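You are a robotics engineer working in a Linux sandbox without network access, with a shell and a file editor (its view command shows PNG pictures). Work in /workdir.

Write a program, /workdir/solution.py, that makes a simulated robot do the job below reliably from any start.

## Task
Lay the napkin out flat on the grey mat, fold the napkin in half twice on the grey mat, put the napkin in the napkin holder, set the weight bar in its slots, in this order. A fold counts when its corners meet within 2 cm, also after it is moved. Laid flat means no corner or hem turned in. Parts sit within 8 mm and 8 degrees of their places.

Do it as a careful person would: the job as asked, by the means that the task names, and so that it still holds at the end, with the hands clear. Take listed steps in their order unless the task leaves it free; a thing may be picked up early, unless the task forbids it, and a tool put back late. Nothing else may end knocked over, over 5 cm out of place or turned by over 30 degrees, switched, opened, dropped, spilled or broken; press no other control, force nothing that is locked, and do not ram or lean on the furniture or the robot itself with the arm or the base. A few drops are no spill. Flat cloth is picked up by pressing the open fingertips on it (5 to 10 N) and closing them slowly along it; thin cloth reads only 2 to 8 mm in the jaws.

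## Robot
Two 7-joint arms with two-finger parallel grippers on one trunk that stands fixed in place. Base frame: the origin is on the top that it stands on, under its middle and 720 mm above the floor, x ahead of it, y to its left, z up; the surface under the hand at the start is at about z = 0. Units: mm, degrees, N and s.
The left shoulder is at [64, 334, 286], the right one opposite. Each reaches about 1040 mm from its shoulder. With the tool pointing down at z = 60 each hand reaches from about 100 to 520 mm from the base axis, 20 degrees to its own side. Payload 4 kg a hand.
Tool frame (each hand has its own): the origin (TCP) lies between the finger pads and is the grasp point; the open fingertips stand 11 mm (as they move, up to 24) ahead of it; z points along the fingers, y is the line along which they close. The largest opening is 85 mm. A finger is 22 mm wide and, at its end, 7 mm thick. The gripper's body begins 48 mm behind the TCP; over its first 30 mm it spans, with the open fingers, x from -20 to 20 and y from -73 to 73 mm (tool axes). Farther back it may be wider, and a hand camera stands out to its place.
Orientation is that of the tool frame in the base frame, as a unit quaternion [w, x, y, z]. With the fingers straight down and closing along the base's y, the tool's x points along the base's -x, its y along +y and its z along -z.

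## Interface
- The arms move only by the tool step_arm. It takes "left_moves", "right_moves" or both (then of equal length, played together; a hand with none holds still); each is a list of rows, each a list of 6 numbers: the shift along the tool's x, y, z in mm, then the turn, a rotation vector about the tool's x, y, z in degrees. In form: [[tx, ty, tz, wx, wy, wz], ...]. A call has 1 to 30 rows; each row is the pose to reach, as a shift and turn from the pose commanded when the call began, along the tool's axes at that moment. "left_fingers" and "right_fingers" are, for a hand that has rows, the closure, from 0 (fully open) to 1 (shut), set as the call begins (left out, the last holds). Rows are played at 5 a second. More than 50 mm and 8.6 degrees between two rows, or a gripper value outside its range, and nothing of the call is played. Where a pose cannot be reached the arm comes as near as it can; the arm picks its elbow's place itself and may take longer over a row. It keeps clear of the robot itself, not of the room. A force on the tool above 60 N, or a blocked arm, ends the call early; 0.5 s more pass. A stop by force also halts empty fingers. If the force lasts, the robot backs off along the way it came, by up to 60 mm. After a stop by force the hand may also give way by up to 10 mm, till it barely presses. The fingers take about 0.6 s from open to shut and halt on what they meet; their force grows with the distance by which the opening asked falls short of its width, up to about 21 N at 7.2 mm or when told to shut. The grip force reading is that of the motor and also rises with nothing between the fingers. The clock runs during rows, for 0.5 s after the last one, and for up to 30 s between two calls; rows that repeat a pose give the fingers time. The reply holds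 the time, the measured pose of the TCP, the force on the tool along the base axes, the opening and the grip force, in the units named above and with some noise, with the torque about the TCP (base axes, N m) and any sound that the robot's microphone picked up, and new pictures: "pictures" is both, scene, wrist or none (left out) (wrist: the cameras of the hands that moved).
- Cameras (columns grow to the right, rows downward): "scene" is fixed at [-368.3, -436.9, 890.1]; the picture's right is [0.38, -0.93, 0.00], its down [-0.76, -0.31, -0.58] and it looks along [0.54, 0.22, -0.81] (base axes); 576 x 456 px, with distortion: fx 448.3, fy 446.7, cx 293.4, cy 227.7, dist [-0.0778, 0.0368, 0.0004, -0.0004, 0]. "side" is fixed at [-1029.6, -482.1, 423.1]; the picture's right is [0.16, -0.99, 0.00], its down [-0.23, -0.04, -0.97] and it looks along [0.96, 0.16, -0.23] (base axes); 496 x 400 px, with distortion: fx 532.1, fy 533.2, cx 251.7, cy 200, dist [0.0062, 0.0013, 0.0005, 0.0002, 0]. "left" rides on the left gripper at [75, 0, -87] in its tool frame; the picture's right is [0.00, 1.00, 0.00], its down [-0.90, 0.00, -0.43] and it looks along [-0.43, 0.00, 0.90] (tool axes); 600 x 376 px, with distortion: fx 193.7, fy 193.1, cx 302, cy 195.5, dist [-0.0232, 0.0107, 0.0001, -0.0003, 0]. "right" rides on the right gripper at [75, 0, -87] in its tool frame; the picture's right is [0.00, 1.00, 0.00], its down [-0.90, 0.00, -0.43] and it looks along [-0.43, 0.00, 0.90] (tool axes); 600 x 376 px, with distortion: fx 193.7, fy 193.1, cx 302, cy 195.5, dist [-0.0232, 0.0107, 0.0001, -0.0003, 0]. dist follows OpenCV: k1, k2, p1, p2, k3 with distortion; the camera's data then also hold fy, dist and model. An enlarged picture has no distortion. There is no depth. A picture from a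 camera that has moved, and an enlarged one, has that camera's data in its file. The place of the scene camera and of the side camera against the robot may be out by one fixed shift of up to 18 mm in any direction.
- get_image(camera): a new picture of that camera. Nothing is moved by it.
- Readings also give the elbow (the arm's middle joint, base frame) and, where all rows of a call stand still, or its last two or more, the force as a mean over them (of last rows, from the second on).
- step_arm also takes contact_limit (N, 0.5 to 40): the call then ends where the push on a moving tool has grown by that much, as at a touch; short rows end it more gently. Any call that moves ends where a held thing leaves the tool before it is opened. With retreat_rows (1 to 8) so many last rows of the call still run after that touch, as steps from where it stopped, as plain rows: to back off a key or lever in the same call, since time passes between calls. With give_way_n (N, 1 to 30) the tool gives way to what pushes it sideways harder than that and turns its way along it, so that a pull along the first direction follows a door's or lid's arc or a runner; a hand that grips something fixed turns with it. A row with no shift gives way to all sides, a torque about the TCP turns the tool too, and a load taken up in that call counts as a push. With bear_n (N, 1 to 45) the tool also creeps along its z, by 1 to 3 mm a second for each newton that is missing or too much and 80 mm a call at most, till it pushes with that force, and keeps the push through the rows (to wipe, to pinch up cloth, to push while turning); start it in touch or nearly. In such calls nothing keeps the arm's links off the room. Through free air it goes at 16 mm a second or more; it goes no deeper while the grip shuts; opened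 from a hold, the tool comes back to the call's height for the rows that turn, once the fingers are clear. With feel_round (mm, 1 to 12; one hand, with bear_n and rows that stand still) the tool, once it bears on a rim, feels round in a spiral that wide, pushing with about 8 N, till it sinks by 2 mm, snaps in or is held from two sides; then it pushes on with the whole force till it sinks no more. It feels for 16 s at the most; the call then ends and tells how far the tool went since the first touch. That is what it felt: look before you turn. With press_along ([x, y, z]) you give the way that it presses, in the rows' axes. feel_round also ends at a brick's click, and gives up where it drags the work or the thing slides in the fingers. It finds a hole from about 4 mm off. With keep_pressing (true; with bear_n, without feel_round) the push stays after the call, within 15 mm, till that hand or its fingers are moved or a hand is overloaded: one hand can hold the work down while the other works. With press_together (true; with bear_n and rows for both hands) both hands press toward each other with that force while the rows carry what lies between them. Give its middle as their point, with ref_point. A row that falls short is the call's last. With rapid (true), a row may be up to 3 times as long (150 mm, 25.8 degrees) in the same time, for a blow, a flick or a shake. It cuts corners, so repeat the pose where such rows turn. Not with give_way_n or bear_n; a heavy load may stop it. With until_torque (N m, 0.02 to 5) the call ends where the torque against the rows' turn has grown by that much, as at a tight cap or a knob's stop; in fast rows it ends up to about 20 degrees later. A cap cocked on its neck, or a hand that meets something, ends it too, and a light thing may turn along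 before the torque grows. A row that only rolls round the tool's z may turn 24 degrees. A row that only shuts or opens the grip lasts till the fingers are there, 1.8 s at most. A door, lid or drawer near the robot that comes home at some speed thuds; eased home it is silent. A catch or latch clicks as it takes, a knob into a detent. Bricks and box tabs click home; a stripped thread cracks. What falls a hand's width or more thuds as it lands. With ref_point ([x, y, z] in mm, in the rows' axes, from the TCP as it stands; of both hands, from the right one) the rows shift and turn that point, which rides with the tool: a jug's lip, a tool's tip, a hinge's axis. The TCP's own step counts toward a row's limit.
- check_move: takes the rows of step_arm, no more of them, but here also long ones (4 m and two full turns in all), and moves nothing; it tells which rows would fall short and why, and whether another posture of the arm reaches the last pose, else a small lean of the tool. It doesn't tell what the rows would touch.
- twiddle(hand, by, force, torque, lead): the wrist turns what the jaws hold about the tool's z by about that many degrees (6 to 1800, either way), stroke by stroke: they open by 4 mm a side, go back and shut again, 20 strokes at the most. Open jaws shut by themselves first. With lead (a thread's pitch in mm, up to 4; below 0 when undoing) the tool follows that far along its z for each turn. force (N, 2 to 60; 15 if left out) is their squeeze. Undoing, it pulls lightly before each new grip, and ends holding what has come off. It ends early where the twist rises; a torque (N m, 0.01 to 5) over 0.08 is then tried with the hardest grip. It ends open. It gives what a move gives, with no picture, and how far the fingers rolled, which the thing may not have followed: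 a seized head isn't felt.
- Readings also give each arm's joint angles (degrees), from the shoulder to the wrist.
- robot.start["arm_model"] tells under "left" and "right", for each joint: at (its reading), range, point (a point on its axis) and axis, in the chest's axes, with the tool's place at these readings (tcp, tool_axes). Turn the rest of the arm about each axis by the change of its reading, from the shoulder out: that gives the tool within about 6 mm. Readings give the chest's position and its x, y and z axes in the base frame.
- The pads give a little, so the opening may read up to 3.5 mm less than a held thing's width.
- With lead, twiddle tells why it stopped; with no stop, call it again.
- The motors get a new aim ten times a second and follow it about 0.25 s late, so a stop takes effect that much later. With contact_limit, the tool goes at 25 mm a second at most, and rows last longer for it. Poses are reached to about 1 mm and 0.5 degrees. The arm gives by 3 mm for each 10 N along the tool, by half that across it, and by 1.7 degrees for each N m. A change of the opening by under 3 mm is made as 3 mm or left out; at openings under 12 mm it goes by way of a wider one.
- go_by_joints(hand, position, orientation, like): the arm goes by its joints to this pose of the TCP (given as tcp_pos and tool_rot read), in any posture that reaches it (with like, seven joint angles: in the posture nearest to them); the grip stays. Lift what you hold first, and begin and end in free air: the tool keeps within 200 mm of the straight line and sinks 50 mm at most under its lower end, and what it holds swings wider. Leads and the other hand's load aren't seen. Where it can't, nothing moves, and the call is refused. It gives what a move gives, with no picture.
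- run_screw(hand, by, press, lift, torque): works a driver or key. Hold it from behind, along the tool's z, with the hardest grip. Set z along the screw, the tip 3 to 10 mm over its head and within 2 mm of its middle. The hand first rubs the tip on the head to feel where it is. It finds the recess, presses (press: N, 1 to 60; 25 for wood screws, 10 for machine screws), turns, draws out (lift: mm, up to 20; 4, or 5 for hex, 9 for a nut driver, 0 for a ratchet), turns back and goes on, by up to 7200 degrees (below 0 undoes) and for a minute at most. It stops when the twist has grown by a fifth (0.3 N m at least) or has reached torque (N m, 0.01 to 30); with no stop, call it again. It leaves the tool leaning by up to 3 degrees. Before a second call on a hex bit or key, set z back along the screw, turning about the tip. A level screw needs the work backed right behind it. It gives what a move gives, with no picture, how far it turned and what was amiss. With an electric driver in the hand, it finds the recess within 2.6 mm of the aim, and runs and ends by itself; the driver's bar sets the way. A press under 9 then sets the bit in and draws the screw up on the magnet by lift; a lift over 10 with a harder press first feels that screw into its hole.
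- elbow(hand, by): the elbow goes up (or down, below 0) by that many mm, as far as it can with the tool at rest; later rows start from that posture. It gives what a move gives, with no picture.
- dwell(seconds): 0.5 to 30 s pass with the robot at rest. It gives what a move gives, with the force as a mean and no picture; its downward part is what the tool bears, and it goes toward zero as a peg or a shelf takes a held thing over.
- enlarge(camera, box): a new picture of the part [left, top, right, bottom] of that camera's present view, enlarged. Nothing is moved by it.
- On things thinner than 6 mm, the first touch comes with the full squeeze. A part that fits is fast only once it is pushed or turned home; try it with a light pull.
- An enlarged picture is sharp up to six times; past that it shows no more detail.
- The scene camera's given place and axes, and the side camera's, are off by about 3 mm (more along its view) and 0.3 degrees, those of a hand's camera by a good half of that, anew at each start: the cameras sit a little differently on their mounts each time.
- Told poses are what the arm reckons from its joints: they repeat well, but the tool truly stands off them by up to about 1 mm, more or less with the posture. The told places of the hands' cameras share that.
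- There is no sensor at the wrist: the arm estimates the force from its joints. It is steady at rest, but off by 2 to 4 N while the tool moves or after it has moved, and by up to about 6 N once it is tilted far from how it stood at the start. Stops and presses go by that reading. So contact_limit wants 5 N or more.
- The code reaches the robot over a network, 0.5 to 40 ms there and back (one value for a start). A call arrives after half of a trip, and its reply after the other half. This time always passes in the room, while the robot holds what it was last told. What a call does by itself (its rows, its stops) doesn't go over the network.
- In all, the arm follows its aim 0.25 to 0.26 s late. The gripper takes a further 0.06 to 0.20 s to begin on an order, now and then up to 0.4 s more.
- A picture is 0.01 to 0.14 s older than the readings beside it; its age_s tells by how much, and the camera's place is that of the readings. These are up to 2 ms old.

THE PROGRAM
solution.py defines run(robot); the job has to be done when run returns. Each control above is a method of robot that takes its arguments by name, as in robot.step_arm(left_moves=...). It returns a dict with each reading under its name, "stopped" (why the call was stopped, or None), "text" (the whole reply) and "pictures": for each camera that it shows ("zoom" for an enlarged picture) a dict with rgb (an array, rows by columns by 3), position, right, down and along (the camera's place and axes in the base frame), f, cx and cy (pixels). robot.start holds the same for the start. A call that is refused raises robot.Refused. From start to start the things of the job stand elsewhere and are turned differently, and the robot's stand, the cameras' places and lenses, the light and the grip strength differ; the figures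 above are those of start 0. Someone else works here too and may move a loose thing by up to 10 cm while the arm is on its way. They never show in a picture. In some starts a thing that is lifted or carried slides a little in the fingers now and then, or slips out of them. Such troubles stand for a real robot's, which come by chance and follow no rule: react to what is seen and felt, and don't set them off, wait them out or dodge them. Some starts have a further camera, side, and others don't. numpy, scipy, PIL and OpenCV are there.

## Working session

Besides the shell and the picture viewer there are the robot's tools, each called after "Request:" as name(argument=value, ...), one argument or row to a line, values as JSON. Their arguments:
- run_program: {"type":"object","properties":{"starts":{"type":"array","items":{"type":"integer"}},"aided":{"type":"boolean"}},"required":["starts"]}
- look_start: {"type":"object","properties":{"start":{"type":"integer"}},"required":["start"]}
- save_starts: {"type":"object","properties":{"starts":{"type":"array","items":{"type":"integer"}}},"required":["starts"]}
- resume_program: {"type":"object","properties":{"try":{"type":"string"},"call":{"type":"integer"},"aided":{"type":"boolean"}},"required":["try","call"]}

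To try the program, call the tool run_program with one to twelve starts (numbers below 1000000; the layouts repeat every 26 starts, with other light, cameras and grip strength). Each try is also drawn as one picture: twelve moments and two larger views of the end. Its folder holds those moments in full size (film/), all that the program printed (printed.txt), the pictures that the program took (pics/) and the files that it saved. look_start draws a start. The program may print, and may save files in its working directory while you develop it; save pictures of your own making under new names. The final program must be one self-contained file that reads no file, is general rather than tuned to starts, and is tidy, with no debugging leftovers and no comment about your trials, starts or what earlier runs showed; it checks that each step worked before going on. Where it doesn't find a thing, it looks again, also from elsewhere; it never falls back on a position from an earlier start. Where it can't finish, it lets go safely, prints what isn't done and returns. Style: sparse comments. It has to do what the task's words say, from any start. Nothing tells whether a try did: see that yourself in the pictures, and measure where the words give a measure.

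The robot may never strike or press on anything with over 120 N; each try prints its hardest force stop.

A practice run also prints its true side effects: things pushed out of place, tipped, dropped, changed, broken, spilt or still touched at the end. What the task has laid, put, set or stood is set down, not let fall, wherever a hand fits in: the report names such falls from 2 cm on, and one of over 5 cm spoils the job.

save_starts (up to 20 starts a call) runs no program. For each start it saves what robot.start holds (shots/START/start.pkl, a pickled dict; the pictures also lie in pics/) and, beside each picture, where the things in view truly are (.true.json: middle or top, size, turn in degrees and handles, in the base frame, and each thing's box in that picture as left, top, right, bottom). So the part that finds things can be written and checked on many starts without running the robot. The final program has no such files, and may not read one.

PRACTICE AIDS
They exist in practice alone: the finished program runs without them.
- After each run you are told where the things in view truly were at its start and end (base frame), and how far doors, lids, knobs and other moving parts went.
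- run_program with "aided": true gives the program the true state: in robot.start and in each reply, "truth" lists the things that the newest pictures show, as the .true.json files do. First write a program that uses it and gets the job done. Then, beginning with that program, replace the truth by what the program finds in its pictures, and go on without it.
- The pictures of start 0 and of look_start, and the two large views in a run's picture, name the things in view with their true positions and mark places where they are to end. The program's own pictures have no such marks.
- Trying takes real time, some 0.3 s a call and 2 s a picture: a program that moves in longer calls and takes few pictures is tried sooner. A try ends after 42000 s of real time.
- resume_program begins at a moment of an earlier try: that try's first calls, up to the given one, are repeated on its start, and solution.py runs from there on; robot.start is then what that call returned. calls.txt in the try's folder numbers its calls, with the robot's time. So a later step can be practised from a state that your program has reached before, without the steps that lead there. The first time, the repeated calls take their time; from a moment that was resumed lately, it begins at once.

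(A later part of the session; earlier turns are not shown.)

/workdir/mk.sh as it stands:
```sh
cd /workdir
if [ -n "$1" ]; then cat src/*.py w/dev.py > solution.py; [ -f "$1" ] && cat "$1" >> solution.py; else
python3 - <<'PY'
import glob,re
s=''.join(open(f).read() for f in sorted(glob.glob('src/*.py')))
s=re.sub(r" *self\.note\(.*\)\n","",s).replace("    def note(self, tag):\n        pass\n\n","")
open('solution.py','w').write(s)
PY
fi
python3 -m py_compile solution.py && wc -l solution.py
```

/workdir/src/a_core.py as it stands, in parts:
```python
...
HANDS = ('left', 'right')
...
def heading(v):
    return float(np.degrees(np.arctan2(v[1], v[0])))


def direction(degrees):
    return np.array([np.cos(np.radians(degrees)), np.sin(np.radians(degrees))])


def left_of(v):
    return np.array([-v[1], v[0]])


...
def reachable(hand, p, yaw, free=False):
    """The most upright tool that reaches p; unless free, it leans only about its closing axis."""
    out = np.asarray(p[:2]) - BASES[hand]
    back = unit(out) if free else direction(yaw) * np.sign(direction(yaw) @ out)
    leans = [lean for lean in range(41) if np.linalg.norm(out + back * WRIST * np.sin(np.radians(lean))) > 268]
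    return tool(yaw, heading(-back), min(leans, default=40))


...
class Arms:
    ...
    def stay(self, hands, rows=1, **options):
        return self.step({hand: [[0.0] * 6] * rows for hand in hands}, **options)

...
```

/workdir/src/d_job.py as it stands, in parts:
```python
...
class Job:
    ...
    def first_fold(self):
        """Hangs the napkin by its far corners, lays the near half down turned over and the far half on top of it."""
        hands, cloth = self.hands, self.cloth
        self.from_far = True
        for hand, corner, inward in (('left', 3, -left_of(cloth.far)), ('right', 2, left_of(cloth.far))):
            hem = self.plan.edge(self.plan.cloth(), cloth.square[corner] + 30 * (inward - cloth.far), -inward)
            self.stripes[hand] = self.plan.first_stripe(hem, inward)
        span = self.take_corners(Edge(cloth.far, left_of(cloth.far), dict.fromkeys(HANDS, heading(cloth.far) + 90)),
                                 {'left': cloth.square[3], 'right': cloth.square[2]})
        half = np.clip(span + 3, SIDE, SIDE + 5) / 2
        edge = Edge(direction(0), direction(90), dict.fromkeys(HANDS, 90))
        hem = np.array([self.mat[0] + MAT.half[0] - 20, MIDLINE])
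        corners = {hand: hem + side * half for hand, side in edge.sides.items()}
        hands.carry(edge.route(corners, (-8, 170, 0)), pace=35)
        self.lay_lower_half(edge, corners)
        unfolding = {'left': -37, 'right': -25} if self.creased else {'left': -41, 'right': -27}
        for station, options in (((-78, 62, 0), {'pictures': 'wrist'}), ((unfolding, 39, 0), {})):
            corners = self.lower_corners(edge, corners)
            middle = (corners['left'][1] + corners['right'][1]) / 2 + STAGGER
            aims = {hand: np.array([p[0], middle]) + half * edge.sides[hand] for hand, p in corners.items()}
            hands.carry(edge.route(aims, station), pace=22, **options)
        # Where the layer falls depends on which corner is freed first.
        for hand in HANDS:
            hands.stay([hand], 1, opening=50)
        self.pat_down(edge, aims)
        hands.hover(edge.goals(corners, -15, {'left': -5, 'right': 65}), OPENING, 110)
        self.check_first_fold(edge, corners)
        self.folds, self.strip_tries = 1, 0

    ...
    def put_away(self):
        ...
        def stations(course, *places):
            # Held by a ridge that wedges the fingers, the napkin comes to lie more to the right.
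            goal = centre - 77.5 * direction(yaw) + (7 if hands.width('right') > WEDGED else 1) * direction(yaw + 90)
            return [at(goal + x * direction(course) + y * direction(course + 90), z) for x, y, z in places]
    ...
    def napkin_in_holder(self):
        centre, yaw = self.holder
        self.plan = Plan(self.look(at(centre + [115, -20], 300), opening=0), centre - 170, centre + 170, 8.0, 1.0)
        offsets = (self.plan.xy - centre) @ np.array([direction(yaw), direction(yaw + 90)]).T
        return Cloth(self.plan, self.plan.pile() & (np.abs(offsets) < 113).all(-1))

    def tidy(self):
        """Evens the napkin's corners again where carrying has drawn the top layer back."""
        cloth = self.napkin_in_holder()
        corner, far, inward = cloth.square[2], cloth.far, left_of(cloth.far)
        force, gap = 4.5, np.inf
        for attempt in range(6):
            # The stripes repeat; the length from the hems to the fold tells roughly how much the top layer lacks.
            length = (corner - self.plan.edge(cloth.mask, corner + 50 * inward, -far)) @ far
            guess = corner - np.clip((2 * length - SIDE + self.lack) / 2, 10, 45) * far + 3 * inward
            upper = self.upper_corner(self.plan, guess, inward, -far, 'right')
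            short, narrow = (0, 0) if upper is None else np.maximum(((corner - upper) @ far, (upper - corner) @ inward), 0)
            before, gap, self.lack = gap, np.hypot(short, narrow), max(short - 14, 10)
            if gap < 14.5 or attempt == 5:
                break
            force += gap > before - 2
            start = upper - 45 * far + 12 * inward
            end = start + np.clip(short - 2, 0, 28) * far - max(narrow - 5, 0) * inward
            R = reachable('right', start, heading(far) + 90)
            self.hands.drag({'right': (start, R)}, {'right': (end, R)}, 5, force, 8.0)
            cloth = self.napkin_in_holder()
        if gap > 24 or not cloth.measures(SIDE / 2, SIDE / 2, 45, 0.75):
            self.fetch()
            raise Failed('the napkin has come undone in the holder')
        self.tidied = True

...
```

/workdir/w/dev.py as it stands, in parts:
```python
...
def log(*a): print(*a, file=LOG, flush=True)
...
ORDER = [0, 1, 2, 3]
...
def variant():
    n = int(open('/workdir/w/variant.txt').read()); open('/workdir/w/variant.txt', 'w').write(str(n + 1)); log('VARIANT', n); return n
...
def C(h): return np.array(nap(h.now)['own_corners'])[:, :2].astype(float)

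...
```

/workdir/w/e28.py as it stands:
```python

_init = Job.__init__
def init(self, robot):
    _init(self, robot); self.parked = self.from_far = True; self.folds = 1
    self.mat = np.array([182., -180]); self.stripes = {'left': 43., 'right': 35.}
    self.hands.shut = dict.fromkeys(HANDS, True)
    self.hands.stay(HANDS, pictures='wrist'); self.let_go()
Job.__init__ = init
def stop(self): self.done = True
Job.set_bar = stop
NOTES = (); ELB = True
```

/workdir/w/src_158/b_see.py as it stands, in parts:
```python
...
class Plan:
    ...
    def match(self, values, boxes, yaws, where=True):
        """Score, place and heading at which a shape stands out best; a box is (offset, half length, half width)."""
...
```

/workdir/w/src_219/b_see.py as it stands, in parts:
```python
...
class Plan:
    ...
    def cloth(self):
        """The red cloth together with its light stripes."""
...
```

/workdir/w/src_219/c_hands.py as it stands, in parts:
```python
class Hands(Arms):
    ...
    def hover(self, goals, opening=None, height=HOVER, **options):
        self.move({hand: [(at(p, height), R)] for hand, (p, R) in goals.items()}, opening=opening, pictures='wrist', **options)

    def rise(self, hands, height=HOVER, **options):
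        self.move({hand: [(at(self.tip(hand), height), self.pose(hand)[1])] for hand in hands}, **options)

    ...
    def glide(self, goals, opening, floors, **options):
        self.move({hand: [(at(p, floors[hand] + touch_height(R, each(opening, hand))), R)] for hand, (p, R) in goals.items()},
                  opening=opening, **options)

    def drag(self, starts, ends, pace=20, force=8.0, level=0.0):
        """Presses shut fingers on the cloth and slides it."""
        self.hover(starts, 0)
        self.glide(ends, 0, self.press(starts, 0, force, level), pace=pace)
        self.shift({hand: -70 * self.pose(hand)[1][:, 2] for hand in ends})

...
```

```bash
cd /workdir; grep -E "SEEN|TRUE|drag|LETGO|TEXT| U | P |settle|pinch:|put_away" runs/229_start233/log.txt | cut -c1-220 | sed 's/ r[0-9]* / /; s/  */ /g; s/E\[[^|]*|/|/'
```

```text
 LETGO None
 TEXT left hand out of reach, approached as far as the arm can: row 2 (row 2: the arm would meet the other arm; short by 14.0 mm and 0.0 degrees)
 SEEN area 0.506 no dep -3.8 corners [[215, 68], [180, -308], [365, -314], [402, 55]] len [378.0, 185.0, 371.0, 188.0] sides [384.0, 183.0, 383.0, 188.0] square [[213, 70], [181, -312], [364, -320], [401, 61]]
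 TRUE folds 1 open 0.51 top 16.0 mid [293.0, -124.0, 2.0] d03 7 d12 2 spread 377.8 [[396,56,2],[365,-316,1],[367,-316,1],[402,60,1]]
drag:6 t299.5 l[366,33,0] F[-1,0,9] w0.0 r[366,-258,2] F[-2,-2,6] w0.0 | [[412,71,3],[406,-301,1],[408,-300,1],[417,75,1]] 0.51 16.0
drag:2 t301.2 l[366,36,66] F[0,0,1] w0.0 r[366,-258,68] F[0,0,-2] w0.0 | [[410,73,2],[407,-301,1],[408,-300,1],[416,77,1]] 0.51 16.0
 SEEN area 0.500 no dep -4.4 corners [[227, 72], [224, -304], [407, -296], [412, 74]] len [375.0, 183.0, 371.0, 185.0] sides [384.0, 182.0, 383.0, 185.0] square [[228, 75], [225, -310], [406, -304], [413, 79]]
 TRUE folds 1 open 0.51 top 16.0 mid [321.0, -114.0, 2.0] d03 7 d12 1 spread 378.1 [[410,73,2],[407,-301,1],[408,-300,1],[416,77,1]]
pinch:1 t316.9 l[234,-260,0] F[2,0,6] w1.6 r[300,-358,59] F[2,-2,1] w64.3 | [[410,71,2],[397,-305,1],[398,-305,1],[416,74,1]] 0.51 17.0
 P take_short_hem second_fold left -2.92 -3.00 5.7 1.6
 SEEN area 0.251 no dep -4.3 corners [[234, 80], [203, -94], [395, -130], [413, 55]] len [177.0, 195.0, 185.0, 180.0] sides [174.0, 205.0, 188.0, 189.0] square [[228, 79], [198, -93], [400, -130], [416, 57]]
 TRUE folds 2 open 0.26 top 34.0 mid [314.0, -22.0, 4.0] d03 8 d12 7 spread 9.3 [[410,55,1],[413,51,6],[411,58,6],[418,57,1]]
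put_away:12 t373.9 l[380,-10,396] F[1,1,-1] w85.2 r[380,-402,200] F[-1,-1,-1] w0.0 | [[410,55,1],[413,51,6],[411,58,6],[418,57,1]] 0.26 34.0
pinch:1 t385.5 l[380,-10,396] F[1,1,-1] w85.2 r[301,-100,2] F[-2,-2,8] w3.2 | [[411,56,1],[413,39,7],[410,55,7],[418,57,1]] 0.26 35.0
 P next_step run right -9.65 -10.00 7.3 3.2
put_away:24 t391.6 l[380,-10,396] F[1,1,-1] w85.2 r[397,-650,28] F[0,-3,0] w3.2 | [[475,-479,1],[478,-499,7],[473,-481,8],[483,-477,1]] 0.25 50.0
put_away:26 t397.4 l[380,-10,396] F[1,1,-1] w85.2 r[24,-578,27] F[1,-1,-1] w3.2 | [[195,-669,5],[171,-670,9],[191,-666,11],[195,-677,5]] 0.25 59.0
put_away:1 t398.5 l[380,-10,396] F[1,1,-1] w85.2 r[24,-578,28] F[1,-1,-2] w38.4 | [[195,-669,5],[171,-671,9],[191,-666,11],[195,-677,5]] 0.26 31.0
put_away:3 t401.7 l[380,-10,396] F[1,1,-1] w85.2 r[84,-678,149] F[2,-1,-1] w38.4 | [[195,-669,5],[171,-671,9],[191,-666,11],[195,-677,5]] 0.26 31.0
 TRUE folds 2 open 0.26 top 31.0 mid [99.0, -580.0, 8.0] d03 8 d12 21 spread 25.1 [[195,-669,5],[171,-671,9],[191,-666,11],[195,-677,5]]
 U f3 est-guess [8, 3] err [-1, -1] stripe 35.0
drag:5 t413.5 l[380,-10,396] F[1,1,-1] w85.2 r[145,-661,7] F[-2,0,1] w0.0 | [[195,-669,5],[188,-669,14],[203,-663,13],[204,-673,5]] 0.26 38.0
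drag:2 t414.4 l[380,-10,396] F[0,1,-1] w85.2 r[147,-661,76] F[-1,0,-1] w0.0 | [[195,-669,5],[187,-667,12],[203,-663,13],[205,-673,5]] 0.27 34.0
 TRUE folds 2 open 0.27 top 34.0 mid [105.0, -580.0, 8.0] d03 11 d12 17 spread 20.2 [[195,-669,5],[187,-667,12],[203,-663,13],[205,-673,5]]
 U f3 est-guess [2, 5] err [-1, -3] stripe 35.0
```

```bash
cd /workdir && ls runs/225_start231 runs/224_start220 | head -30; cat w/sm.py; cat w/tr2.py
```

```text
runs/224_start220:
calls.txt
film
film.png
log.txt
pics
printed.txt
s01_survey.png
s02_letgo.png
s03_survey.png
s04_survey.png
s05_survey.png
s06_corner.png
s07_corner.png
s08_survey.png
s09_survey.png
s10_survey.png
s11_corner.png
s12_corner.png
s13_corner.png
s14_corner.png
s15_corner.png
s16_corner.png
s17_corner.png
s18_corner.png
s19_up.png
s20_up.png
s21_survey.png
s22_aroundl.png
s23_oc.png
import sys,re,glob,json,numpy as np
f=lambda v:str(np.round(v).astype(int).tolist()).replace(' ','')
for d in sorted(glob.glob('runs/%s_start*'%sys.argv[1]),key=lambda s:int(s.split('start')[1])):
    try: L=open(d+'/log.txt').read().split('\n')
    except Exception: print(d,'no log'); continue
    out=[];tray=False; H=np.array([100,-530 if int(d.split('start')[1])%26==5 else -580])
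    for l in L:
        if 'TRAY' in l: tray=True
        m=re.search(r'TRUE folds (\d).*?top ([\d.]+) mid (\[.*?\]).*spread ([\d.]+) (\[.*)',l)
        if m:
            c=np.array(json.loads(m[5]),float)
            if m[1]=='1': out.append('F1 R%s L%s'%(f((c[2]-c[1])[:2]),f((c[3]-c[0])[:2])))
            if m[1]=='2': out.append('T%.0f@%s'%(float(m[4]),f(json.loads(m[3])[:2]-H)) if tray else 'F2 s%.0f'%float(m[4]))
            if m[1]=='0': out.append(re.search(r'open ([\d.]+)',l)[1].lstrip('0'))
            tray=False
        if 'LETGO' in l: out.append('!'+l[9:50])
        if '  X ' in l and 'X hold' not in l and 'BAR False' not in l: out.append(l[4:])
    print(d.split('start')[1]+':',' '.join(out))
exec(open('w/tr.py').read().split("if __name__")[0])
for run in sys.argv[1:]:
    for name,k,H,f,(c,mid,st) in trays(run):
        plan=Plan(load(f),H-170,H+170,8.0,1.0); m=plan.pile()&(np.abs(plan.xy-H)<113).all(-1); cl=Cloth(plan,m)
        if k==0: corner,far=cl.square[2],cl.far; inward=left_of(far); print('\n'+name,end=' ')
        Lx=(corner-plan.edge(m,corner+50*inward,-far))@far
        true=(corner-c[1][:2])@far; g=np.clip(2*Lx-375-3,10,45)
        r=[plan.top_corner(corner-s*far+3*inward,inward,-far,float(st)) for s in (15,g)]
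        print('t%.0f g%.0f'%(true,2*Lx-378),'/'.join('-' if u is None else '%.0f'%((corner-u)@far) for u in r),end=' | ')
```

```bash
cd /workdir && cat > w/ev.py <<'E'
"""evolution of the four corners relative to the bottom one, in the packet's frame (x = away from last fold, y = toward first fold)"""
import sys,re,glob,json,numpy as np
f=lambda v:' '.join('%3d,%3d'%tuple(np.round(p[:2])) for p in v)
for run in sys.argv[1:]:
  for d in sorted(glob.glob('runs/%s_start*'%run),key=lambda s:int(s.split('start')[1])):
    try: L=open(d+'/log.txt').read().split('\n')
    except Exception: continue
    out=[];tray=False;w=''
    for l in L:
        if 'TRAY' in l: tray=True; turn=float(re.search(r'turn (\S+)',l)[1])
        if 'SEEN' in l: sq=np.array(json.loads(l.split('square')[1]),float)
        if l.startswith('put_away:2'): w=re.findall(r' w([\d.]+)',l)[1]
        m=re.search(r'TRUE folds 2.*?spread ([\d.]+) (\[.*)',l)
        if m:
            c=np.array(json.loads(m[2]),float)
            if not tray:
                v=sq[3]-sq[2]; turn=np.degrees(np.arctan2(v[1],v[0])); out=[]
            a=np.radians(turn); R=np.array([[np.cos(a),np.sin(a)],[-np.sin(a),np.cos(a)]])
            out.append('%s s%2.0f'%(f((c[1:,:2]-c[0,:2])@R.T),float(m[1]))); tray=False
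    print('%-8s'%d[5:].replace('_start','.'),'w%-4s'%w,' | '.join(out))
E
python3 w/ev.py 209 216 224 227 229
```

```text
209.170  w2.3    8,  1   8,  0   4, -1 s 9 | -22,  2   5,  5   4, -1 s27 |   4, 10  12,  8   7,  0 s15
209.171  w2.4    4, -1   7, -5   0, -5 s10 | -22,  0   0,  0   0, -6 s24 |  -6,  4   1,  0   0, -6 s13
209.172  w2.5    3,  9   2,  5   2, -5 s16 | -28,  1  -6,  2   0, -6 s29 |  -7,  5  -2,  2   0, -6 s14 |  -8,  6  -2,  2   0, -6 s16
209.173  w2.4   -6, -7   4, -8   3, -5 s10 | -27, -2  -5,  0   1, -5 s29 |  -6,  2   9,  3  11, -2 s18
209.174  w2.4   -7, -8   7, -7   2, -6 s14 | -24, -4  -2, -1   0, -6 s25 |  -5,  3   9,  3  10, -2 s16
209.175  w2.3    2,  1   5,  0   2, -5 s11 | -16,  5   0,  6   2, -3 s21 |  -8,  6   1,  6   3, -3 s16
209.176  w2.3   -7, -4  -8, -6   7, -1 s17 | -21, -3  -8, -4   4, -1 s26 |   1,  3   4,  1  10,  2 s10
209.177  w1.9   -6,  9  -1,  4   4,  0 s15 | -36,  7  -2,  7   3,  1 s39
209.178  w2.4    0,  9  -1,  6   7,  4 s10 | -25,  2  -7,  6   1,  3 s26 |  -1,  7   2,  7   4,  4 s 8
209.179  w2.4   -6,  1   0, -4   1,-11 s17 | -25,  0  -6,  0  -1,-10 s27 | -10, -4   3, -2   4,-12 s18
209.180  w2.4   -5, -1  -2, -1   1, -4 s10 | -31, -3  -8,  0   0, -5 s32 | -13,  4  -4,  0   0, -5 s17 |  -8,  6  -1, -1   1, -6 s17 |  -6,  7  -1, -1   1, -6 s16
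209.181  w2.4   -3, -3  -1, -2   5, -5 s10 | -24, -1  -6,  1   0, -4 s25 |  -5,  1  10,  5  12, -1 s18
216.177  w2.4   -7, -4  -5, -3   1, -4 s10 | -27, -3 -10, -2  -3, -5 s28 | -13,  2  -4,  0  -3, -5 s14
216.182  w2.3   -5, -4  -6, -6   2, -4 s 9 | -23, -4  -9, -4  -2, -5 s24 |  -7, -1   0, -3   1, -5 s10
216.183  w2.4    1,  3   6, -1   2, -3 s10 | -20,  5   2,  4   3, -4 s26 |   0,  4  16,  5   6, -4 s18
216.184  w2.3   -7,  3   1,  3   1, -3 s11 | -25,  2  -5,  4  -1, -4 s26 | -12,  7  -2,  4  -1, -4 s17
216.185  w2.4   -3, -8   5,-10  -1, -8 s12 | -35,-13  -7, -8  -2,-10 s37 | -13, -5  -3, -7  -2,-10 s15 |  -8, -1  -2, -7  -1,-10 s12
216.186  w2.8   -4, -3   3, -4   3, -3 s 8 | -22, -4  -4, -1  -1, -4 s23 |  -6,  0   6,  2   5, -1 s12
216.187  w2.5   -1, -4   6, -6   1, -7 s11 | -30, -2  -2,  2   1, -6 s32 | -12,  2  -1,  0   2, -6 s17
216.188  w2.7    2, -7  11, -8   1, -9 s14 | -18, -5   4, -4   3,-10 s22 |  -3, -2   5, -4   3,-10 s10
216.189  w2.5   -5, -6   8, -6   0, -6 s13 | -28, -2  -6,  1  -1, -6 s28 |  -9,  2   0,  1   0, -7 s14
216.190  w2.4   -3, -5   4, -2   4, -2 s10 | -27, -2  -6,  1  -1, -2 s28 |  -4,  0   7,  2   8,  1 s13
216.191  w2.7   -2, -4   0, -3   2, -6 s10 | -15, -3   1, -1   3, -6 s20 |  -4,  0   5,  1   7, -4 s14
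216.192  w2.4    3,  2  11, -5   5, -5 s12 | -33, -6  -3, -2   1, -6 s34 | -10,  2  -1, -2   2, -5 s15
224.210  w2.3   -3, -6  -3, -8   5, -6 s15 | -33, -7 -31, -6   3, -6 s37 | -10, -2 -18, -8   3, -7 s22 |   0,  0 -10, -7   4, -7 s15
224.217  w2.6   -2, -4   7, -4   3, -8 s10 | -31, -4  -3,  0   2, -8 s34 | -14,  0  -1,  0   2, -9 s20 | -14,  0  -1, -1   2, -9 s19 | -12,  0   0, -1   3, -9 s18 | -11,  0   1, -1   3, -9 s17 | -10,  1   2, -1   3, -9 s17
224.218  w2.2   -3,-11   8,-14   3,-10 s17 | -21, -8  -3, -8   2,-11 s24 |  -6, -6   0, -8   3,-11 s11
224.219  w2.7    2, -7  10,-10   2, -9 s15 | -18, -2  -1, -4   0, -9 s20 |  -4,  2   0, -4   1, -9 s13
224.220  w2.5   -4,  1  -2,  1   4, -3 s13 | -24,  1  -7,  2   0, -3 s25 |  -3,  6  10,  8  11,  2 s17
224.221  w2.3   12, -2  16, -9   2, -6 s18 | -18, -8  -1,-12  -2, -7 s20 |  -5, -5  10, -8  -1, -7 s15
224.222  w2.9  -11,  0   4,  4  -4,-11 s18 | -28,  0  -5,  6  -5,-10 s28 | -16,  0  -2,  4  -5,-11 s16 | -14, -1  -1,  4  -4,-11 s16 | -14, -2  -1,  3  -4,-11 s15
224.223  w2.3    2,-10   9,-10   1,-10 s14 | -20, -5  -3, -4   0, -9 s21 |  -5, -2   3, -2   1, -9 s10
224.224  w2.4    1, -3   5, -6   1, -7 s 9 | -22,  1  -1, -1   0, -7 s24 |  -8,  3   3,  0   0, -7 s14
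224.225  w2.3   -4, -5  -6,-10   1,-10 s17 | -37,-14  -4, -9   1,-11 s39 | -23,-12  -3, -9   1,-11 s26 |  -5, -7   0, -9   2,-11 s11
224.226  w2.5   -4, -2   0, -3   4, -7 s14 | -24, -1  -5,  0   1, -7 s26 | -12,  4  -4,  0   0, -7 s17 | -10,  3  -2,  0   1, -7 s15
224.227  w2.8   -6, -3   0, -2   2, -6 s10 | -23, -2  -6,  0   0, -6 s24 |  -8,  3   5,  4   9, -3 s18
227.233  w2.4    0, -3   4, -4   5, -8 s 9 | -25, -3  -7, -2   1, -8 s27 |  -6, -1   9,  1  11, -6 s18
229.233  w3.2   -4, -3   3, -1   3, -8 s 9 | -24, -2  -4,  3   0, -8 s25 |  -8,  2   8,  6  10, -4 s20
```

```bash
cd /workdir && cat > w/td.py <<'E'
import sys,re,glob,json,numpy as np
f=lambda v:' '.join('%3d,%3d'%tuple(np.round(p[:2])) for p in v)
def P(l):
    m=re.search(r' r(\[.*?\]) F(\[.*?\])',l); c=re.search(r'\| (\[\[.*?\]\])',l)
    return np.array(json.loads(m[1])),np.array(json.loads(m[2])),np.array(json.loads(c[1]))
rows=[]
for run in sys.argv[1:]:
  for d in sorted(glob.glob('runs/%s_start*'%run),key=lambda s:int(s.split('start')[1])):
    try: L=open(d+'/log.txt').read().split('\n')
    except Exception: continue
    k=[i for i,l in enumerate(L) if 'TRAY' in l]
    if not k: continue
    L=[l for l in L[k[0]:] if re.match(r'\w+:\d+ ',l)]
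    for i,l in enumerate(L):
        if l.startswith('drag') and L[i-1].startswith('press'):
            p0,F0,c0=P(L[i-1]); p1,F1,c1=P(l); _,Ff,c2=P(L[i+1])
            rows.append(((c2-c0)[3,0],'%-8s'%d[5:].replace('_start','.')+' at %s z%d F%d | by %s z%d F%s free%d | moved %s'%(f([p0-c0[0]]),p0[2],F0[2],f([p1-p0]),p1[2],F1.tolist(),Ff[2],f(c2-c0))))
            break
for r in sorted(rows): print(r[1])
E
python3 w/td.py 209 216 224 227 229; python3 w/sm.py 224 | cut -c1-150
```

```text
209.171  at -68, 18 z7 F3 | by  22, -3 z7 F[-1, -1, 4] free0 | moved   0,  0  17,  3   1, -1   0,  0
209.172  at -71, 14 z7 F2 | by  26, -2 z7 F[-2, 2, 2] free-1 | moved   0,  0  21,  4   5,  0   0,  0
209.180  at -77,  9 z7 F4 | by  27, -1 z7 F[-1, 0, 5] free-2 | moved   0,  0  18,  6   4,  0   0,  0
216.177  at -75,  7 z7 F4 | by  25,  1 z7 F[-4, 1, 1] free0 | moved   0,  0  14,  5   6,  2   0,  0
216.185  at -82,  9 z7 F3 | by  28, -1 z7 F[-2, -2, 3] free0 | moved   0,  0  22,  7   4,  1   0,  0
216.188  at -62, 11 z7 F3 | by  18, -1 z7 F[-2, 0, 5] free1 | moved   0,  0  15,  2   1,  0   0,  0
224.210  at -82,  4 z7 F3 | by  29,  2 z7 F[-2, 0, 3] free2 | moved   0,  0  24,  5  15, -2   0, -1
224.217  at -79, 10 z7 F3 | by  28, -1 z7 F[-4, 0, 5] free0 | moved   0,  0  17,  3   2,  0   0, -1
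224.222  at -72, 19 z7 F3 | by  23, -8 z7 F[2, 0, 2] free2 | moved   0,  0  12, -1   3, -2   0, -1
224.225  at -84, -8 z8 F3 | by  28,  2 z8 F[2, 0, 2] free2 | moved   0,  0  13,  4   1,  0   0,  0
224.226  at -71,  4 z7 F3 | by  23,  2 z7 F[-2, 0, 3] free0 | moved   1,  0  14,  5   2,  0   0,  0
209.175  at -63, 13 z7 F3 | by  13, -1 z7 F[-3, -1, 2] free-2 | moved   0,  0   9,  1   1,  0   1,  0
216.184  at -72, 12 z7 F3 | by  23,  1 z7 F[-3, 0, 3] free0 | moved   0,  0  14,  5   4,  0   1,  0
216.187  at -77,  9 z7 F4 | by  27, -1 z7 F[0, 1, 4] free1 | moved   0,  0  18,  5   1, -2   1,  0
216.189  at -76,  9 z7 F6 | by  28,  0 z7 F[-1, 0, 3] free-2 | moved   0,  0  19,  4   6,  0   1, -1
216.192  at -80,  5 z7 F3 | by  27,  1 z7 F[-3, 2, 4] free-3 | moved   0,  0  23,  7   2,  0   1,  1
224.218  at -67,  3 z7 F4 | by  21, -2 z7 F[-4, 2, 4] free-2 | moved   0,  0  15,  1   3,  0   1,  0
224.219  at -66, 12 z7 F2 | by  20, -3 z8 F[-1, 2, 1] free1 | moved   0,  0  14,  3   1,  0   1,  0
224.221  at -64,  6 z7 F3 | by  14,  1 z7 F[-2, -1, 4] free0 | moved   1,  0  13,  1  12,  4   1,  0
224.223  at -67,  5 z7 F2 | by  20,  1 z7 F[-1, 0, 4] free-1 | moved   0,  0  16,  4   6,  1   1,  0
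224.224  at -71,  9 z7 F5 | by  22, -3 z7 F[-3, 2, 4] free0 | moved   0,  0  14,  2   4,  1   1,  0
209.170  at -73, 15 z7 F4 | by  27,  0 z7 F[0, 0, 5] free1 | moved   0,  0  27,  8   7,  2   3,  1
209.178  at -71, 11 z7 F3 | by  28,  0 z7 F[-1, -1, 2] free-3 | moved   0,  0  24,  6   9,  0   3,  1
216.182  at -71,  8 z7 F5 | by  23,  0 z7 F[-2, -1, 4] free1 | moved   0,  0  16,  3   9,  1   3,  0
216.183  at -68, 16 z7 F3 | by  24, -4 z7 F[0, 1, 2] free0 | moved   0,  0  20, -1  14,  1   3,  0
216.191  at -61,  5 z7 F2 | by  14,  0 z7 F[-1, 0, 3] free0 | moved   0,  0  11,  2   4,  2   4,  2
209.179  at -70,  7 z7 F4 | by  21, -5 z7 F[-2, 1, 4] free0 | moved   0,  0  16, -4   9, -2   5, -2
209.176  at -68,  4 z7 F4 | by  27,  2 z7 F[-4, -2, 6] free0 | moved   0,  0  22,  7  12,  5   6,  4
216.186  at -66,  4 z8 F3 | by  21,  1 z8 F[-2, 2, 1] free1 | moved   0,  0  16,  5  10,  3   6,  3
216.190  at -74,  9 z7 F3 | by  26, -1 z7 F[-3, -1, 3] free0 | moved   0,  1  24,  4  13,  2   9,  4
224.227  at -72,  4 z7 F3 | by  21,  1 z7 F[-1, 3, 2] free1 | moved   0,  0  15,  5  11,  4   9,  4
209.174  at -74,  1 z7 F2 | by  25,  3 z7 F[-2, -1, 0] free0 | moved   0,  0  20,  8  11,  4  10,  5
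227.233  at -71,  4 z7 F2 | by  22,  0 z8 F[-1, 0, 4] free-2 | moved   0,  1  19,  3  16,  4  10,  4
229.233  at -70,  8 z7 F3 | by  20,  0 z7 F[-2, 0, 1] free-1 | moved   0,  0  16,  3  12,  3  10,  4
209.173  at -73,  8 z7 F5 | by  27, -1 z8 F[-3, -1, 4] free-1 | moved   1,  0  22,  4  15,  4  11,  4
209.181  at -71, 10 z7 F4 | by  23, -1 z6 F[-2, 1, 2] free-1 | moved   0,  0  19,  2  16,  4  12,  4
224.220  at -74,  7 z7 F5 | by  23,  1 z7 F[-2, 3, 6] free1 | moved   1,  0  21,  6  17,  6  12,  6
210: .56 .56 draw .7 near 1.0 .97 .98 lay 9s [[13,-6],[16,2]] F1 R[8,3] L[6,5] F2 s15 T37@[-9,1] T22@[-3,0] T15@[1,1] !the weight bar is not in the fi
217: .51 !the fingers are empty .51 !the weight bar is not in the fingers .51 .51 draw .77 near 1.0 .98 .98 lay 8s [[13,-5],[11,-1]] F1 R[8,5] L[7,4] 
218: .54 .54 draw .73 near 1.0 .97 .98 lay 9s [[6,-3],[10,0]] F1 R[11,6] L[9,6] F2 s17 T24@[-1,-1] T11@[2,-2] !the fingers are empty !the fingers are 
219: .54 .54 draw .82 near 1.0 .97 .97 lay 8s [[10,-7],[10,-4]] F1 R[8,5] L[7,3] F2 s15 T20@[-4,-1] T13@[-2,-1] BAR True [100.0,-580.0,35.0] -90.0 0
220: .53 !the fingers are empty .53 .53 draw .8 near 1.0 .98 .98 lay 9s [[12,0],[11,0]] F1 R[10,9] L[1,5] F2 s13 T25@[-5,2] T17@[3,2] BAR True [101.0,
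221: .53 .53 draw .8 near 1.0 .98 .98 weak l lay 8s [[7,-6],[5,0]] F1 R[11,6] L[6,3] F2 s18 T20@[-7,-1] T15@[-3,-1] BAR True [100.0,-580.0,35.0] -90.0
222: .52 !the fingers are empty .52 .52 draw .8 near 1.0 .99 .98 lay 8s [[6,1],[11,3]] F1 R[9,3] L[10,-1] F2 s18 T28@[-9,1] T16@[-5,0] T16@[-5,0] T15@
223: .54 .54 draw .83 near 1.0 .98 .99 lay 9s [[9,0],[14,0]] F1 R[10,6] L[8,5] F2 s14 T21@[-3,1] T10@[1,1] BAR True [100.0,-583.0,35.0] -90.0 0
224: .54 .54 draw .81 near 1.0 .99 .98 lay 8s [[7,-2],[10,-2]] F1 R[11,7] L[6,5] F2 s9 T24@[-6,1] T14@[-3,0] BAR True [100.0,-581.0,35.0] 90.0 0
225: .54 !the weight bar is not in the fingers .54 .54 draw .8 near 1.0 .99 .98 lay 8s [[12,-5],[13,-3]] F1 R[8,5] L[9,2] F2 s17 T39@[-7,6] T26@[-6,6]
226: .55 .55 draw .76 near 1.0 .98 .98 lay 27s [[6,-3],[13,2]] F1 R[10,7] L[6,5] F2 s14 T26@[-4,1] T17@[-1,2] T15@[0,1] !the weight bar is not in the 
227: .53 .53 draw .76 near 1.0 .99 .98 lay 8s [[12,-4],[14,2]] F1 R[9,8] L[5,3] F2 s10 T24@[-5,4] T18@[1,3] BAR True [100.0,-581.0,35.0] 90.0 0
```

```bash
cd /workdir && grep -n "" runs/229_start233/calls.txt | awk '$2>398 && $2<404'; cat > w/e29.py <<'E'

_init = Job.__init__
def init(self, robot):
    _init(self, robot); self.parked = self.stowed = True; self.folds = 2; self.lack = 30
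    self.mat = np.array([182., -180]); self.stripes = {'left': 43., 'right': 35.}
    self.hands.stay(HANDS, pictures='wrist'); self.holder = np.array([100., -580]), 0.
Job.__init__ = init
VARS = [(45, 50, 4.5), (45, 90, 4.5), (45, 12, 0), (20, 12, 4.5), (90, 12, 4.5), (45, 50, 0), (20, 50, 4.5), (45, 12, 4.5)]
def tidy(self):
    h = self.hands; cloth = self.napkin_in_holder(); back, side, force = VARS[variant() % len(VARS)]
    c0 = C(h); far, inward = cloth.far, left_of(cloth.far)
    top = np.argmin(c0[:, 0]); low = top ^ 1
    ORDER[:] = [low, top, 3 - top, 3 - low]; c0 = C(h)
    start = c0[1] - back * far + side * inward
    end = start + ((c0[0] - c0[1]) @ far - 2) * far
    R = reachable('right', start, heading(far) + 90)
    if force: h.drag({'right': (start, R)}, {'right': (end, R)}, 5, force, 8.0)
    else:
        h.hover({'right': (start, R)}, 0); h.glide({'right': (start, R)}, 0, {'right': 30}); h.glide({'right': (start, R)}, 0, {'right': 8.5}, pace=8); h.glide({'right': (end, R)}, 0, {'right': 8.5}, pace=5); h.rise(['right'])
    self.napkin_in_holder(); c = C(h)
    f = lambda v: ' '.join('%3d,%3d' % tuple(p) for p in v)
    print('V', back, side, force, f(c0[1:] - c0[0]), '->', f(c[1:] - c[0]))
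    self.done = True
Job.tidy = tidy
E
echo 0 > w/variant.txt; sh mk.sh w/e29.py
```

```text
211:211 398.5 s step_arm
212:212 399.8 s step_arm
213:213 401.7 s step_arm
1550 solution.py
```

Request:
resume_program(
  try="229_start233",
  call=213,
  aided=true,
)

```text
start 233: the program ran to its end; ended at 418 s after 9 calls; force stops 0; side effects: none; picture: runs/230_start233/film.png
truly, at the start (base frame, mm): napkin middle [247.0, -68.0, 10.0], its own corners [[165.0, 106.0, 1.0], [92.0, -159.0, 2.0], [211.0, -177.0, 2.0], [344.0, 56.0, 4.0]], 53% lying open; grey mat top [182.0, -180.0, 0.0], turned -90.0 degrees; napkin holder top [100.0, -580.0, 4.0], turned -90.0 degrees; weight bar middle [290.0, -459.0, 17.0], turned -103.0 degrees; napkin holder middle [100.0, -580.0, 21.0], turned -90.0 degrees
truly, at the end (base frame, mm): napkin middle [102.0, -579.0, 8.0], its own corners [[195.0, -669.0, 5.0], [183.0, -666.0, 11.0], [194.0, -666.0, 11.0], [195.0, -677.0, 5.0]], 25% lying open; grey mat top [182.0, -180.0, 0.0], turned -90.0 degrees; napkin holder top [100.0, -580.0, 4.0], turned -90.0 degrees; weight bar middle [600.0, -570.0, 17.0], turned 90.0 degrees; napkin holder middle [100.0, -580.0, 21.0], turned -90.0 degrees
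V 45 50 4.5 -24, -2  -4,  3   0, -8 -> -12,  3  -1,  3   0, -8
```

Request:
resume_program(
  try="229_start233",
  call=213,
  aided=true,
)

```text
start 233: the program ran to its end; ended at 419 s after 9 calls; force stops 0; side effects: none; picture: runs/231_start233/film.png
truly, at the start (base frame, mm): napkin middle [247.0, -68.0, 10.0], its own corners [[165.0, 106.0, 1.0], [92.0, -159.0, 2.0], [211.0, -177.0, 2.0], [344.0, 56.0, 4.0]], 53% lying open; grey mat top [182.0, -180.0, 0.0], turned -90.0 degrees; napkin holder top [100.0, -580.0, 4.0], turned -90.0 degrees; weight bar middle [290.0, -459.0, 17.0], turned -103.0 degrees; napkin holder middle [100.0, -580.0, 21.0], turned -90.0 degrees
truly, at the end (base frame, mm): napkin middle [102.0, -580.0, 8.0], its own corners [[195.0, -669.0, 5.0], [182.0, -668.0, 12.0], [191.0, -666.0, 11.0], [195.0, -677.0, 5.0]], 25% lying open; grey mat top [182.0, -180.0, 0.0], turned -90.0 degrees; napkin holder top [100.0, -580.0, 4.0], turned -90.0 degrees; weight bar middle [600.0, -570.0, 17.0], turned 90.0 degrees; napkin holder middle [100.0, -580.0, 21.0], turned -90.0 degrees
V 45 90 4.5 -24, -2  -4,  3   0, -8 -> -13,  1  -4,  3   0, -8
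```

Request:
resume_program(
  try="229_start233",
  call=213,
  aided=true,
)

```text
start 233: the program ran to its end; ended at 417 s after 8 calls; force stops 0; side effects: none; picture: runs/232_start233/film.png
truly, at the start (base frame, mm): napkin middle [247.0, -68.0, 10.0], its own corners [[165.0, 106.0, 1.0], [92.0, -159.0, 2.0], [211.0, -177.0, 2.0], [344.0, 56.0, 4.0]], 53% lying open; grey mat top [182.0, -180.0, 0.0], turned -90.0 degrees; napkin holder top [100.0, -580.0, 4.0], turned -90.0 degrees; weight bar middle [290.0, -459.0, 17.0], turned -103.0 degrees; napkin holder middle [100.0, -580.0, 21.0], turned -90.0 degrees
truly, at the end (base frame, mm): napkin middle [100.0, -580.0, 8.0], its own corners [[195.0, -669.0, 5.0], [175.0, -669.0, 10.0], [191.0, -666.0, 11.0], [195.0, -677.0, 5.0]], 26% lying open; grey mat top [182.0, -180.0, 0.0], turned -90.0 degrees; napkin holder top [100.0, -580.0, 4.0], turned -90.0 degrees; weight bar middle [600.0, -570.0, 17.0], turned 90.0 degrees; napkin holder middle [100.0, -580.0, 21.0], turned -90.0 degrees
V 45 12 0 -24, -2  -4,  3   0, -8 -> -20,  0  -4,  3   0, -8
```

Request:
resume_program(
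  try="229_start233",
  call=213,
  aided=true,
)

```text
start 233: the program ran to its end; ended at 418 s after 8 calls; force stops 0; side effects: none; picture: runs/233_start233/film.png
truly, at the start (base frame, mm): napkin middle [247.0, -68.0, 10.0], its own corners [[165.0, 106.0, 1.0], [92.0, -159.0, 2.0], [211.0, -177.0, 2.0], [344.0, 56.0, 4.0]], 53% lying open; grey mat top [182.0, -180.0, 0.0], turned -90.0 degrees; napkin holder top [100.0, -580.0, 4.0], turned -90.0 degrees; weight bar middle [290.0, -459.0, 17.0], turned -103.0 degrees; napkin holder middle [100.0, -580.0, 21.0], turned -90.0 degrees
truly, at the end (base frame, mm): napkin middle [107.0, -581.0, 8.0], its own corners [[195.0, -669.0, 5.0], [189.0, -668.0, 10.0], [206.0, -664.0, 10.0], [207.0, -673.0, 5.0]], 27% lying open; grey mat top [182.0, -180.0, 0.0], turned -90.0 degrees; napkin holder top [100.0, -580.0, 4.0], turned -90.0 degrees; weight bar middle [600.0, -570.0, 17.0], turned 90.0 degrees; napkin holder middle [100.0, -580.0, 21.0], turned -90.0 degrees
V 20 12 4.5 -24, -2  -4,  3   0, -8 ->  -6,  1  11,  5  12, -4
```

Request:
resume_program(
  try="229_start233",
  call=213,
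  aided=true,
)

```text
start 233: the program ran to its end; ended at 418 s after 9 calls; force stops 0; side effects: none; picture: runs/234_start233/film.png
truly, at the start (base frame, mm): napkin middle [247.0, -68.0, 10.0], its own corners [[165.0, 106.0, 1.0], [92.0, -159.0, 2.0], [211.0, -177.0, 2.0], [344.0, 56.0, 4.0]], 53% lying open; grey mat top [182.0, -180.0, 0.0], turned -90.0 degrees; napkin holder top [100.0, -580.0, 4.0], turned -90.0 degrees; weight bar middle [290.0, -459.0, 17.0], turned -103.0 degrees; napkin holder middle [100.0, -580.0, 21.0], turned -90.0 degrees
truly, at the end (base frame, mm): napkin middle [101.0, -580.0, 8.0], its own corners [[195.0, -669.0, 5.0], [178.0, -668.0, 12.0], [194.0, -664.0, 13.0], [195.0, -677.0, 5.0]], 25% lying open; grey mat top [182.0, -180.0, 0.0], turned -90.0 degrees; napkin holder top [100.0, -580.0, 4.0], turned -90.0 degrees; weight bar middle [600.0, -570.0, 17.0], turned 90.0 degrees; napkin holder middle [100.0, -580.0, 21.0], turned -90.0 degrees
V 90 12 4.5 -24, -2  -4,  3   0, -8 -> -17,  1  -1,  5   0, -8
```

Request:
resume_program(
  try="229_start233",
  call=213,
  aided=true,
)

```text
start 233: the program ran to its end; ended at 417 s after 8 calls; force stops 0; side effects: none; picture: runs/235_start233/film.png
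truly, at the start (base frame, mm): napkin middle [247.0, -68.0, 10.0], its own corners [[165.0, 106.0, 1.0], [92.0, -159.0, 2.0], [211.0, -177.0, 2.0], [344.0, 56.0, 4.0]], 53% lying open; grey mat top [182.0, -180.0, 0.0], turned -90.0 degrees; napkin holder top [100.0, -580.0, 4.0], turned -90.0 degrees; weight bar middle [290.0, -459.0, 17.0], turned -103.0 degrees; napkin holder middle [100.0, -580.0, 21.0], turned -90.0 degrees
truly, at the end (base frame, mm): napkin middle [99.0, -580.0, 8.0], its own corners [[195.0, -669.0, 5.0], [171.0, -671.0, 9.0], [191.0, -666.0, 11.0], [195.0, -677.0, 5.0]], 26% lying open; grey mat top [182.0, -180.0, 0.0], turned -90.0 degrees; napkin holder top [100.0, -580.0, 4.0], turned -90.0 degrees; weight bar middle [600.0, -570.0, 17.0], turned 90.0 degrees; napkin holder middle [100.0, -580.0, 21.0], turned -90.0 degrees
V 45 50 0 -24, -2  -4,  3   0, -8 -> -24, -2  -4,  3   0, -8
```

```bash
cd /workdir && python3 - <<'E'
s=open('w/e29.py').read()
import re
s=re.sub(r'VARS = .*','VARS = [(45, 50, 1.5, 0), (25, 55, 1.3, 0), (45, 50, 1.5, 0.3), (30, 80, 1.5, 0.2)]',s)
s=s.replace("back, side, force = VARS[variant() % len(VARS)]","back, side, gain, out = VARS[variant() % len(VARS)]; force = 4.5")
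s=s.replace("end = start + ((c0[0] - c0[1]) @ far - 2) * far","end = start + gain * ((c0[0] - c0[1]) @ far - 2) * (far - out * inward)")
s=s.replace("print('V', back, side, force,","print('V', back, side, gain, out,")
open('w/e29.py','w').write(s)
E
echo 0 > w/variant.txt; sh mk.sh w/e29.py
```

```text
1550 solution.py
```

Request:
resume_program(
  try="229_start233",
  call=213,
  aided=true,
)

```text
start 233: the program ran to its end; ended at 419 s after 9 calls; force stops 0; side effects: none; picture: runs/236_start233/film.png
truly, at the start (base frame, mm): napkin middle [247.0, -68.0, 10.0], its own corners [[165.0, 106.0, 1.0], [92.0, -159.0, 2.0], [211.0, -177.0, 2.0], [344.0, 56.0, 4.0]], 53% lying open; grey mat top [182.0, -180.0, 0.0], turned -90.0 degrees; napkin holder top [100.0, -580.0, 4.0], turned -90.0 degrees; weight bar middle [290.0, -459.0, 17.0], turned -103.0 degrees; napkin holder middle [100.0, -580.0, 21.0], turned -90.0 degrees
truly, at the end (base frame, mm): napkin middle [108.0, -579.0, 9.0], its own corners [[195.0, -669.0, 5.0], [198.0, -665.0, 10.0], [206.0, -665.0, 9.0], [195.0, -677.0, 5.0]], 26% lying open; grey mat top [182.0, -180.0, 0.0], turned -90.0 degrees; napkin holder top [100.0, -580.0, 4.0], turned -90.0 degrees; weight bar middle [600.0, -570.0, 17.0], turned 90.0 degrees; napkin holder middle [100.0, -580.0, 21.0], turned -90.0 degrees
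V 45 50 1.5 0 -24, -2  -4,  3   0, -8 ->   3,  4  11,  4   0, -8
```

Request:
resume_program(
  try="229_start233",
  call=213,
  aided=true,
)

```text
start 233: the program ran to its end; ended at 418 s after 8 calls; force stops 0; side effects: none; picture: runs/237_start233/film.png
truly, at the start (base frame, mm): napkin middle [247.0, -68.0, 10.0], its own corners [[165.0, 106.0, 1.0], [92.0, -159.0, 2.0], [211.0, -177.0, 2.0], [344.0, 56.0, 4.0]], 53% lying open; grey mat top [182.0, -180.0, 0.0], turned -90.0 degrees; napkin holder top [100.0, -580.0, 4.0], turned -90.0 degrees; weight bar middle [290.0, -459.0, 17.0], turned -103.0 degrees; napkin holder middle [100.0, -580.0, 21.0], turned -90.0 degrees
truly, at the end (base frame, mm): napkin middle [111.0, -580.0, 8.0], its own corners [[195.0, -669.0, 5.0], [198.0, -668.0, 10.0], [213.0, -665.0, 8.0], [197.0, -677.0, 5.0]], 27% lying open; grey mat top [182.0, -180.0, 0.0], turned -90.0 degrees; napkin holder top [100.0, -580.0, 4.0], turned -90.0 degrees; weight bar middle [600.0, -570.0, 17.0], turned 90.0 degrees; napkin holder middle [100.0, -580.0, 21.0], turned -90.0 degrees
V 25 55 1.3 0 -24, -2  -4,  3   0, -8 ->   3,  1  18,  4   2, -8
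```

Request:
resume_program(
  try="229_start233",
  call=213,
  aided=true,
)

```text
start 233: the program ran to its end; ended at 419 s after 9 calls; force stops 0; side effects: none; picture: runs/238_start233/film.png
truly, at the start (base frame, mm): napkin middle [247.0, -68.0, 10.0], its own corners [[165.0, 106.0, 1.0], [92.0, -159.0, 2.0], [211.0, -177.0, 2.0], [344.0, 56.0, 4.0]], 53% lying open; grey mat top [182.0, -180.0, 0.0], turned -90.0 degrees; napkin holder top [100.0, -580.0, 4.0], turned -90.0 degrees; weight bar middle [290.0, -459.0, 17.0], turned -103.0 degrees; napkin holder middle [100.0, -580.0, 21.0], turned -90.0 degrees
truly, at the end (base frame, mm): napkin middle [114.0, -582.0, 8.0], its own corners [[195.0, -669.0, 5.0], [200.0, -677.0, 9.0], [214.0, -671.0, 8.0], [195.0, -677.0, 6.0]], 27% lying open; grey mat top [182.0, -180.0, 0.0], turned -90.0 degrees; napkin holder top [100.0, -580.0, 4.0], turned -90.0 degrees; weight bar middle [600.0, -570.0, 17.0], turned 90.0 degrees; napkin holder middle [100.0, -580.0, 21.0], turned -90.0 degrees
V 45 50 1.5 0.3 -24, -2  -4,  3   0, -8 ->   5, -8  19, -2   0, -8
```

Request:
resume_program(
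  try="229_start233",
  call=213,
  aided=true,
)

```text
start 233: the program ran to its end; ended at 419 s after 9 calls; force stops 0; side effects: none; picture: runs/239_start233/film.png
truly, at the start (base frame, mm): napkin middle [247.0, -68.0, 10.0], its own corners [[165.0, 106.0, 1.0], [92.0, -159.0, 2.0], [211.0, -177.0, 2.0], [344.0, 56.0, 4.0]], 53% lying open; grey mat top [182.0, -180.0, 0.0], turned -90.0 degrees; napkin holder top [100.0, -580.0, 4.0], turned -90.0 degrees; weight bar middle [290.0, -459.0, 17.0], turned -103.0 degrees; napkin holder middle [100.0, -580.0, 21.0], turned -90.0 degrees
truly, at the end (base frame, mm): napkin middle [110.0, -581.0, 8.0], its own corners [[195.0, -669.0, 5.0], [196.0, -673.0, 10.0], [206.0, -670.0, 9.0], [195.0, -677.0, 5.0]], 26% lying open; grey mat top [182.0, -180.0, 0.0], turned -90.0 degrees; napkin holder top [100.0, -580.0, 4.0], turned -90.0 degrees; weight bar middle [600.0, -570.0, 17.0], turned 90.0 degrees; napkin holder middle [100.0, -580.0, 21.0], turned -90.0 degrees
V 30 80 1.5 0.2 -24, -2  -4,  3   0, -8 ->   1, -4  11, -1   0, -8
```

```bash
cd /workdir && python3 - <<'E'
p='src/d_job.py'; s=open(p).read()
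old="""            start = upper - 45 * far + 12 * inward
            end = start + np.clip(short - 2, 0, 28) * far - max(narrow - 5, 0) * inward
"""
new="""            start = upper - 30 * far + 72 * inward
            end = start + min(short + 1, 32) * far - min(narrow, 14) * inward
"""
assert old in s
s=s.replace(old,new).replace("if gap < 14.5 or attempt == 5:","if gap < 13 or attempt == 5:").replace("centre - 77.5 * direction(yaw)","centre - 78.5 * direction(yaw)")
s=s.replace("{'left': -37, 'right': -25} if self.creased else {'left': -41, 'right': -27}","{'left': -39, 'right': -25} if self.creased else {'left': -43, 'right': -27}")
open(p,'w').write(s)
E
printf '\nNOTES = ()\n' > w/e30.py; sh mk.sh w/e30.py
```

```text
1528 solution.py
```

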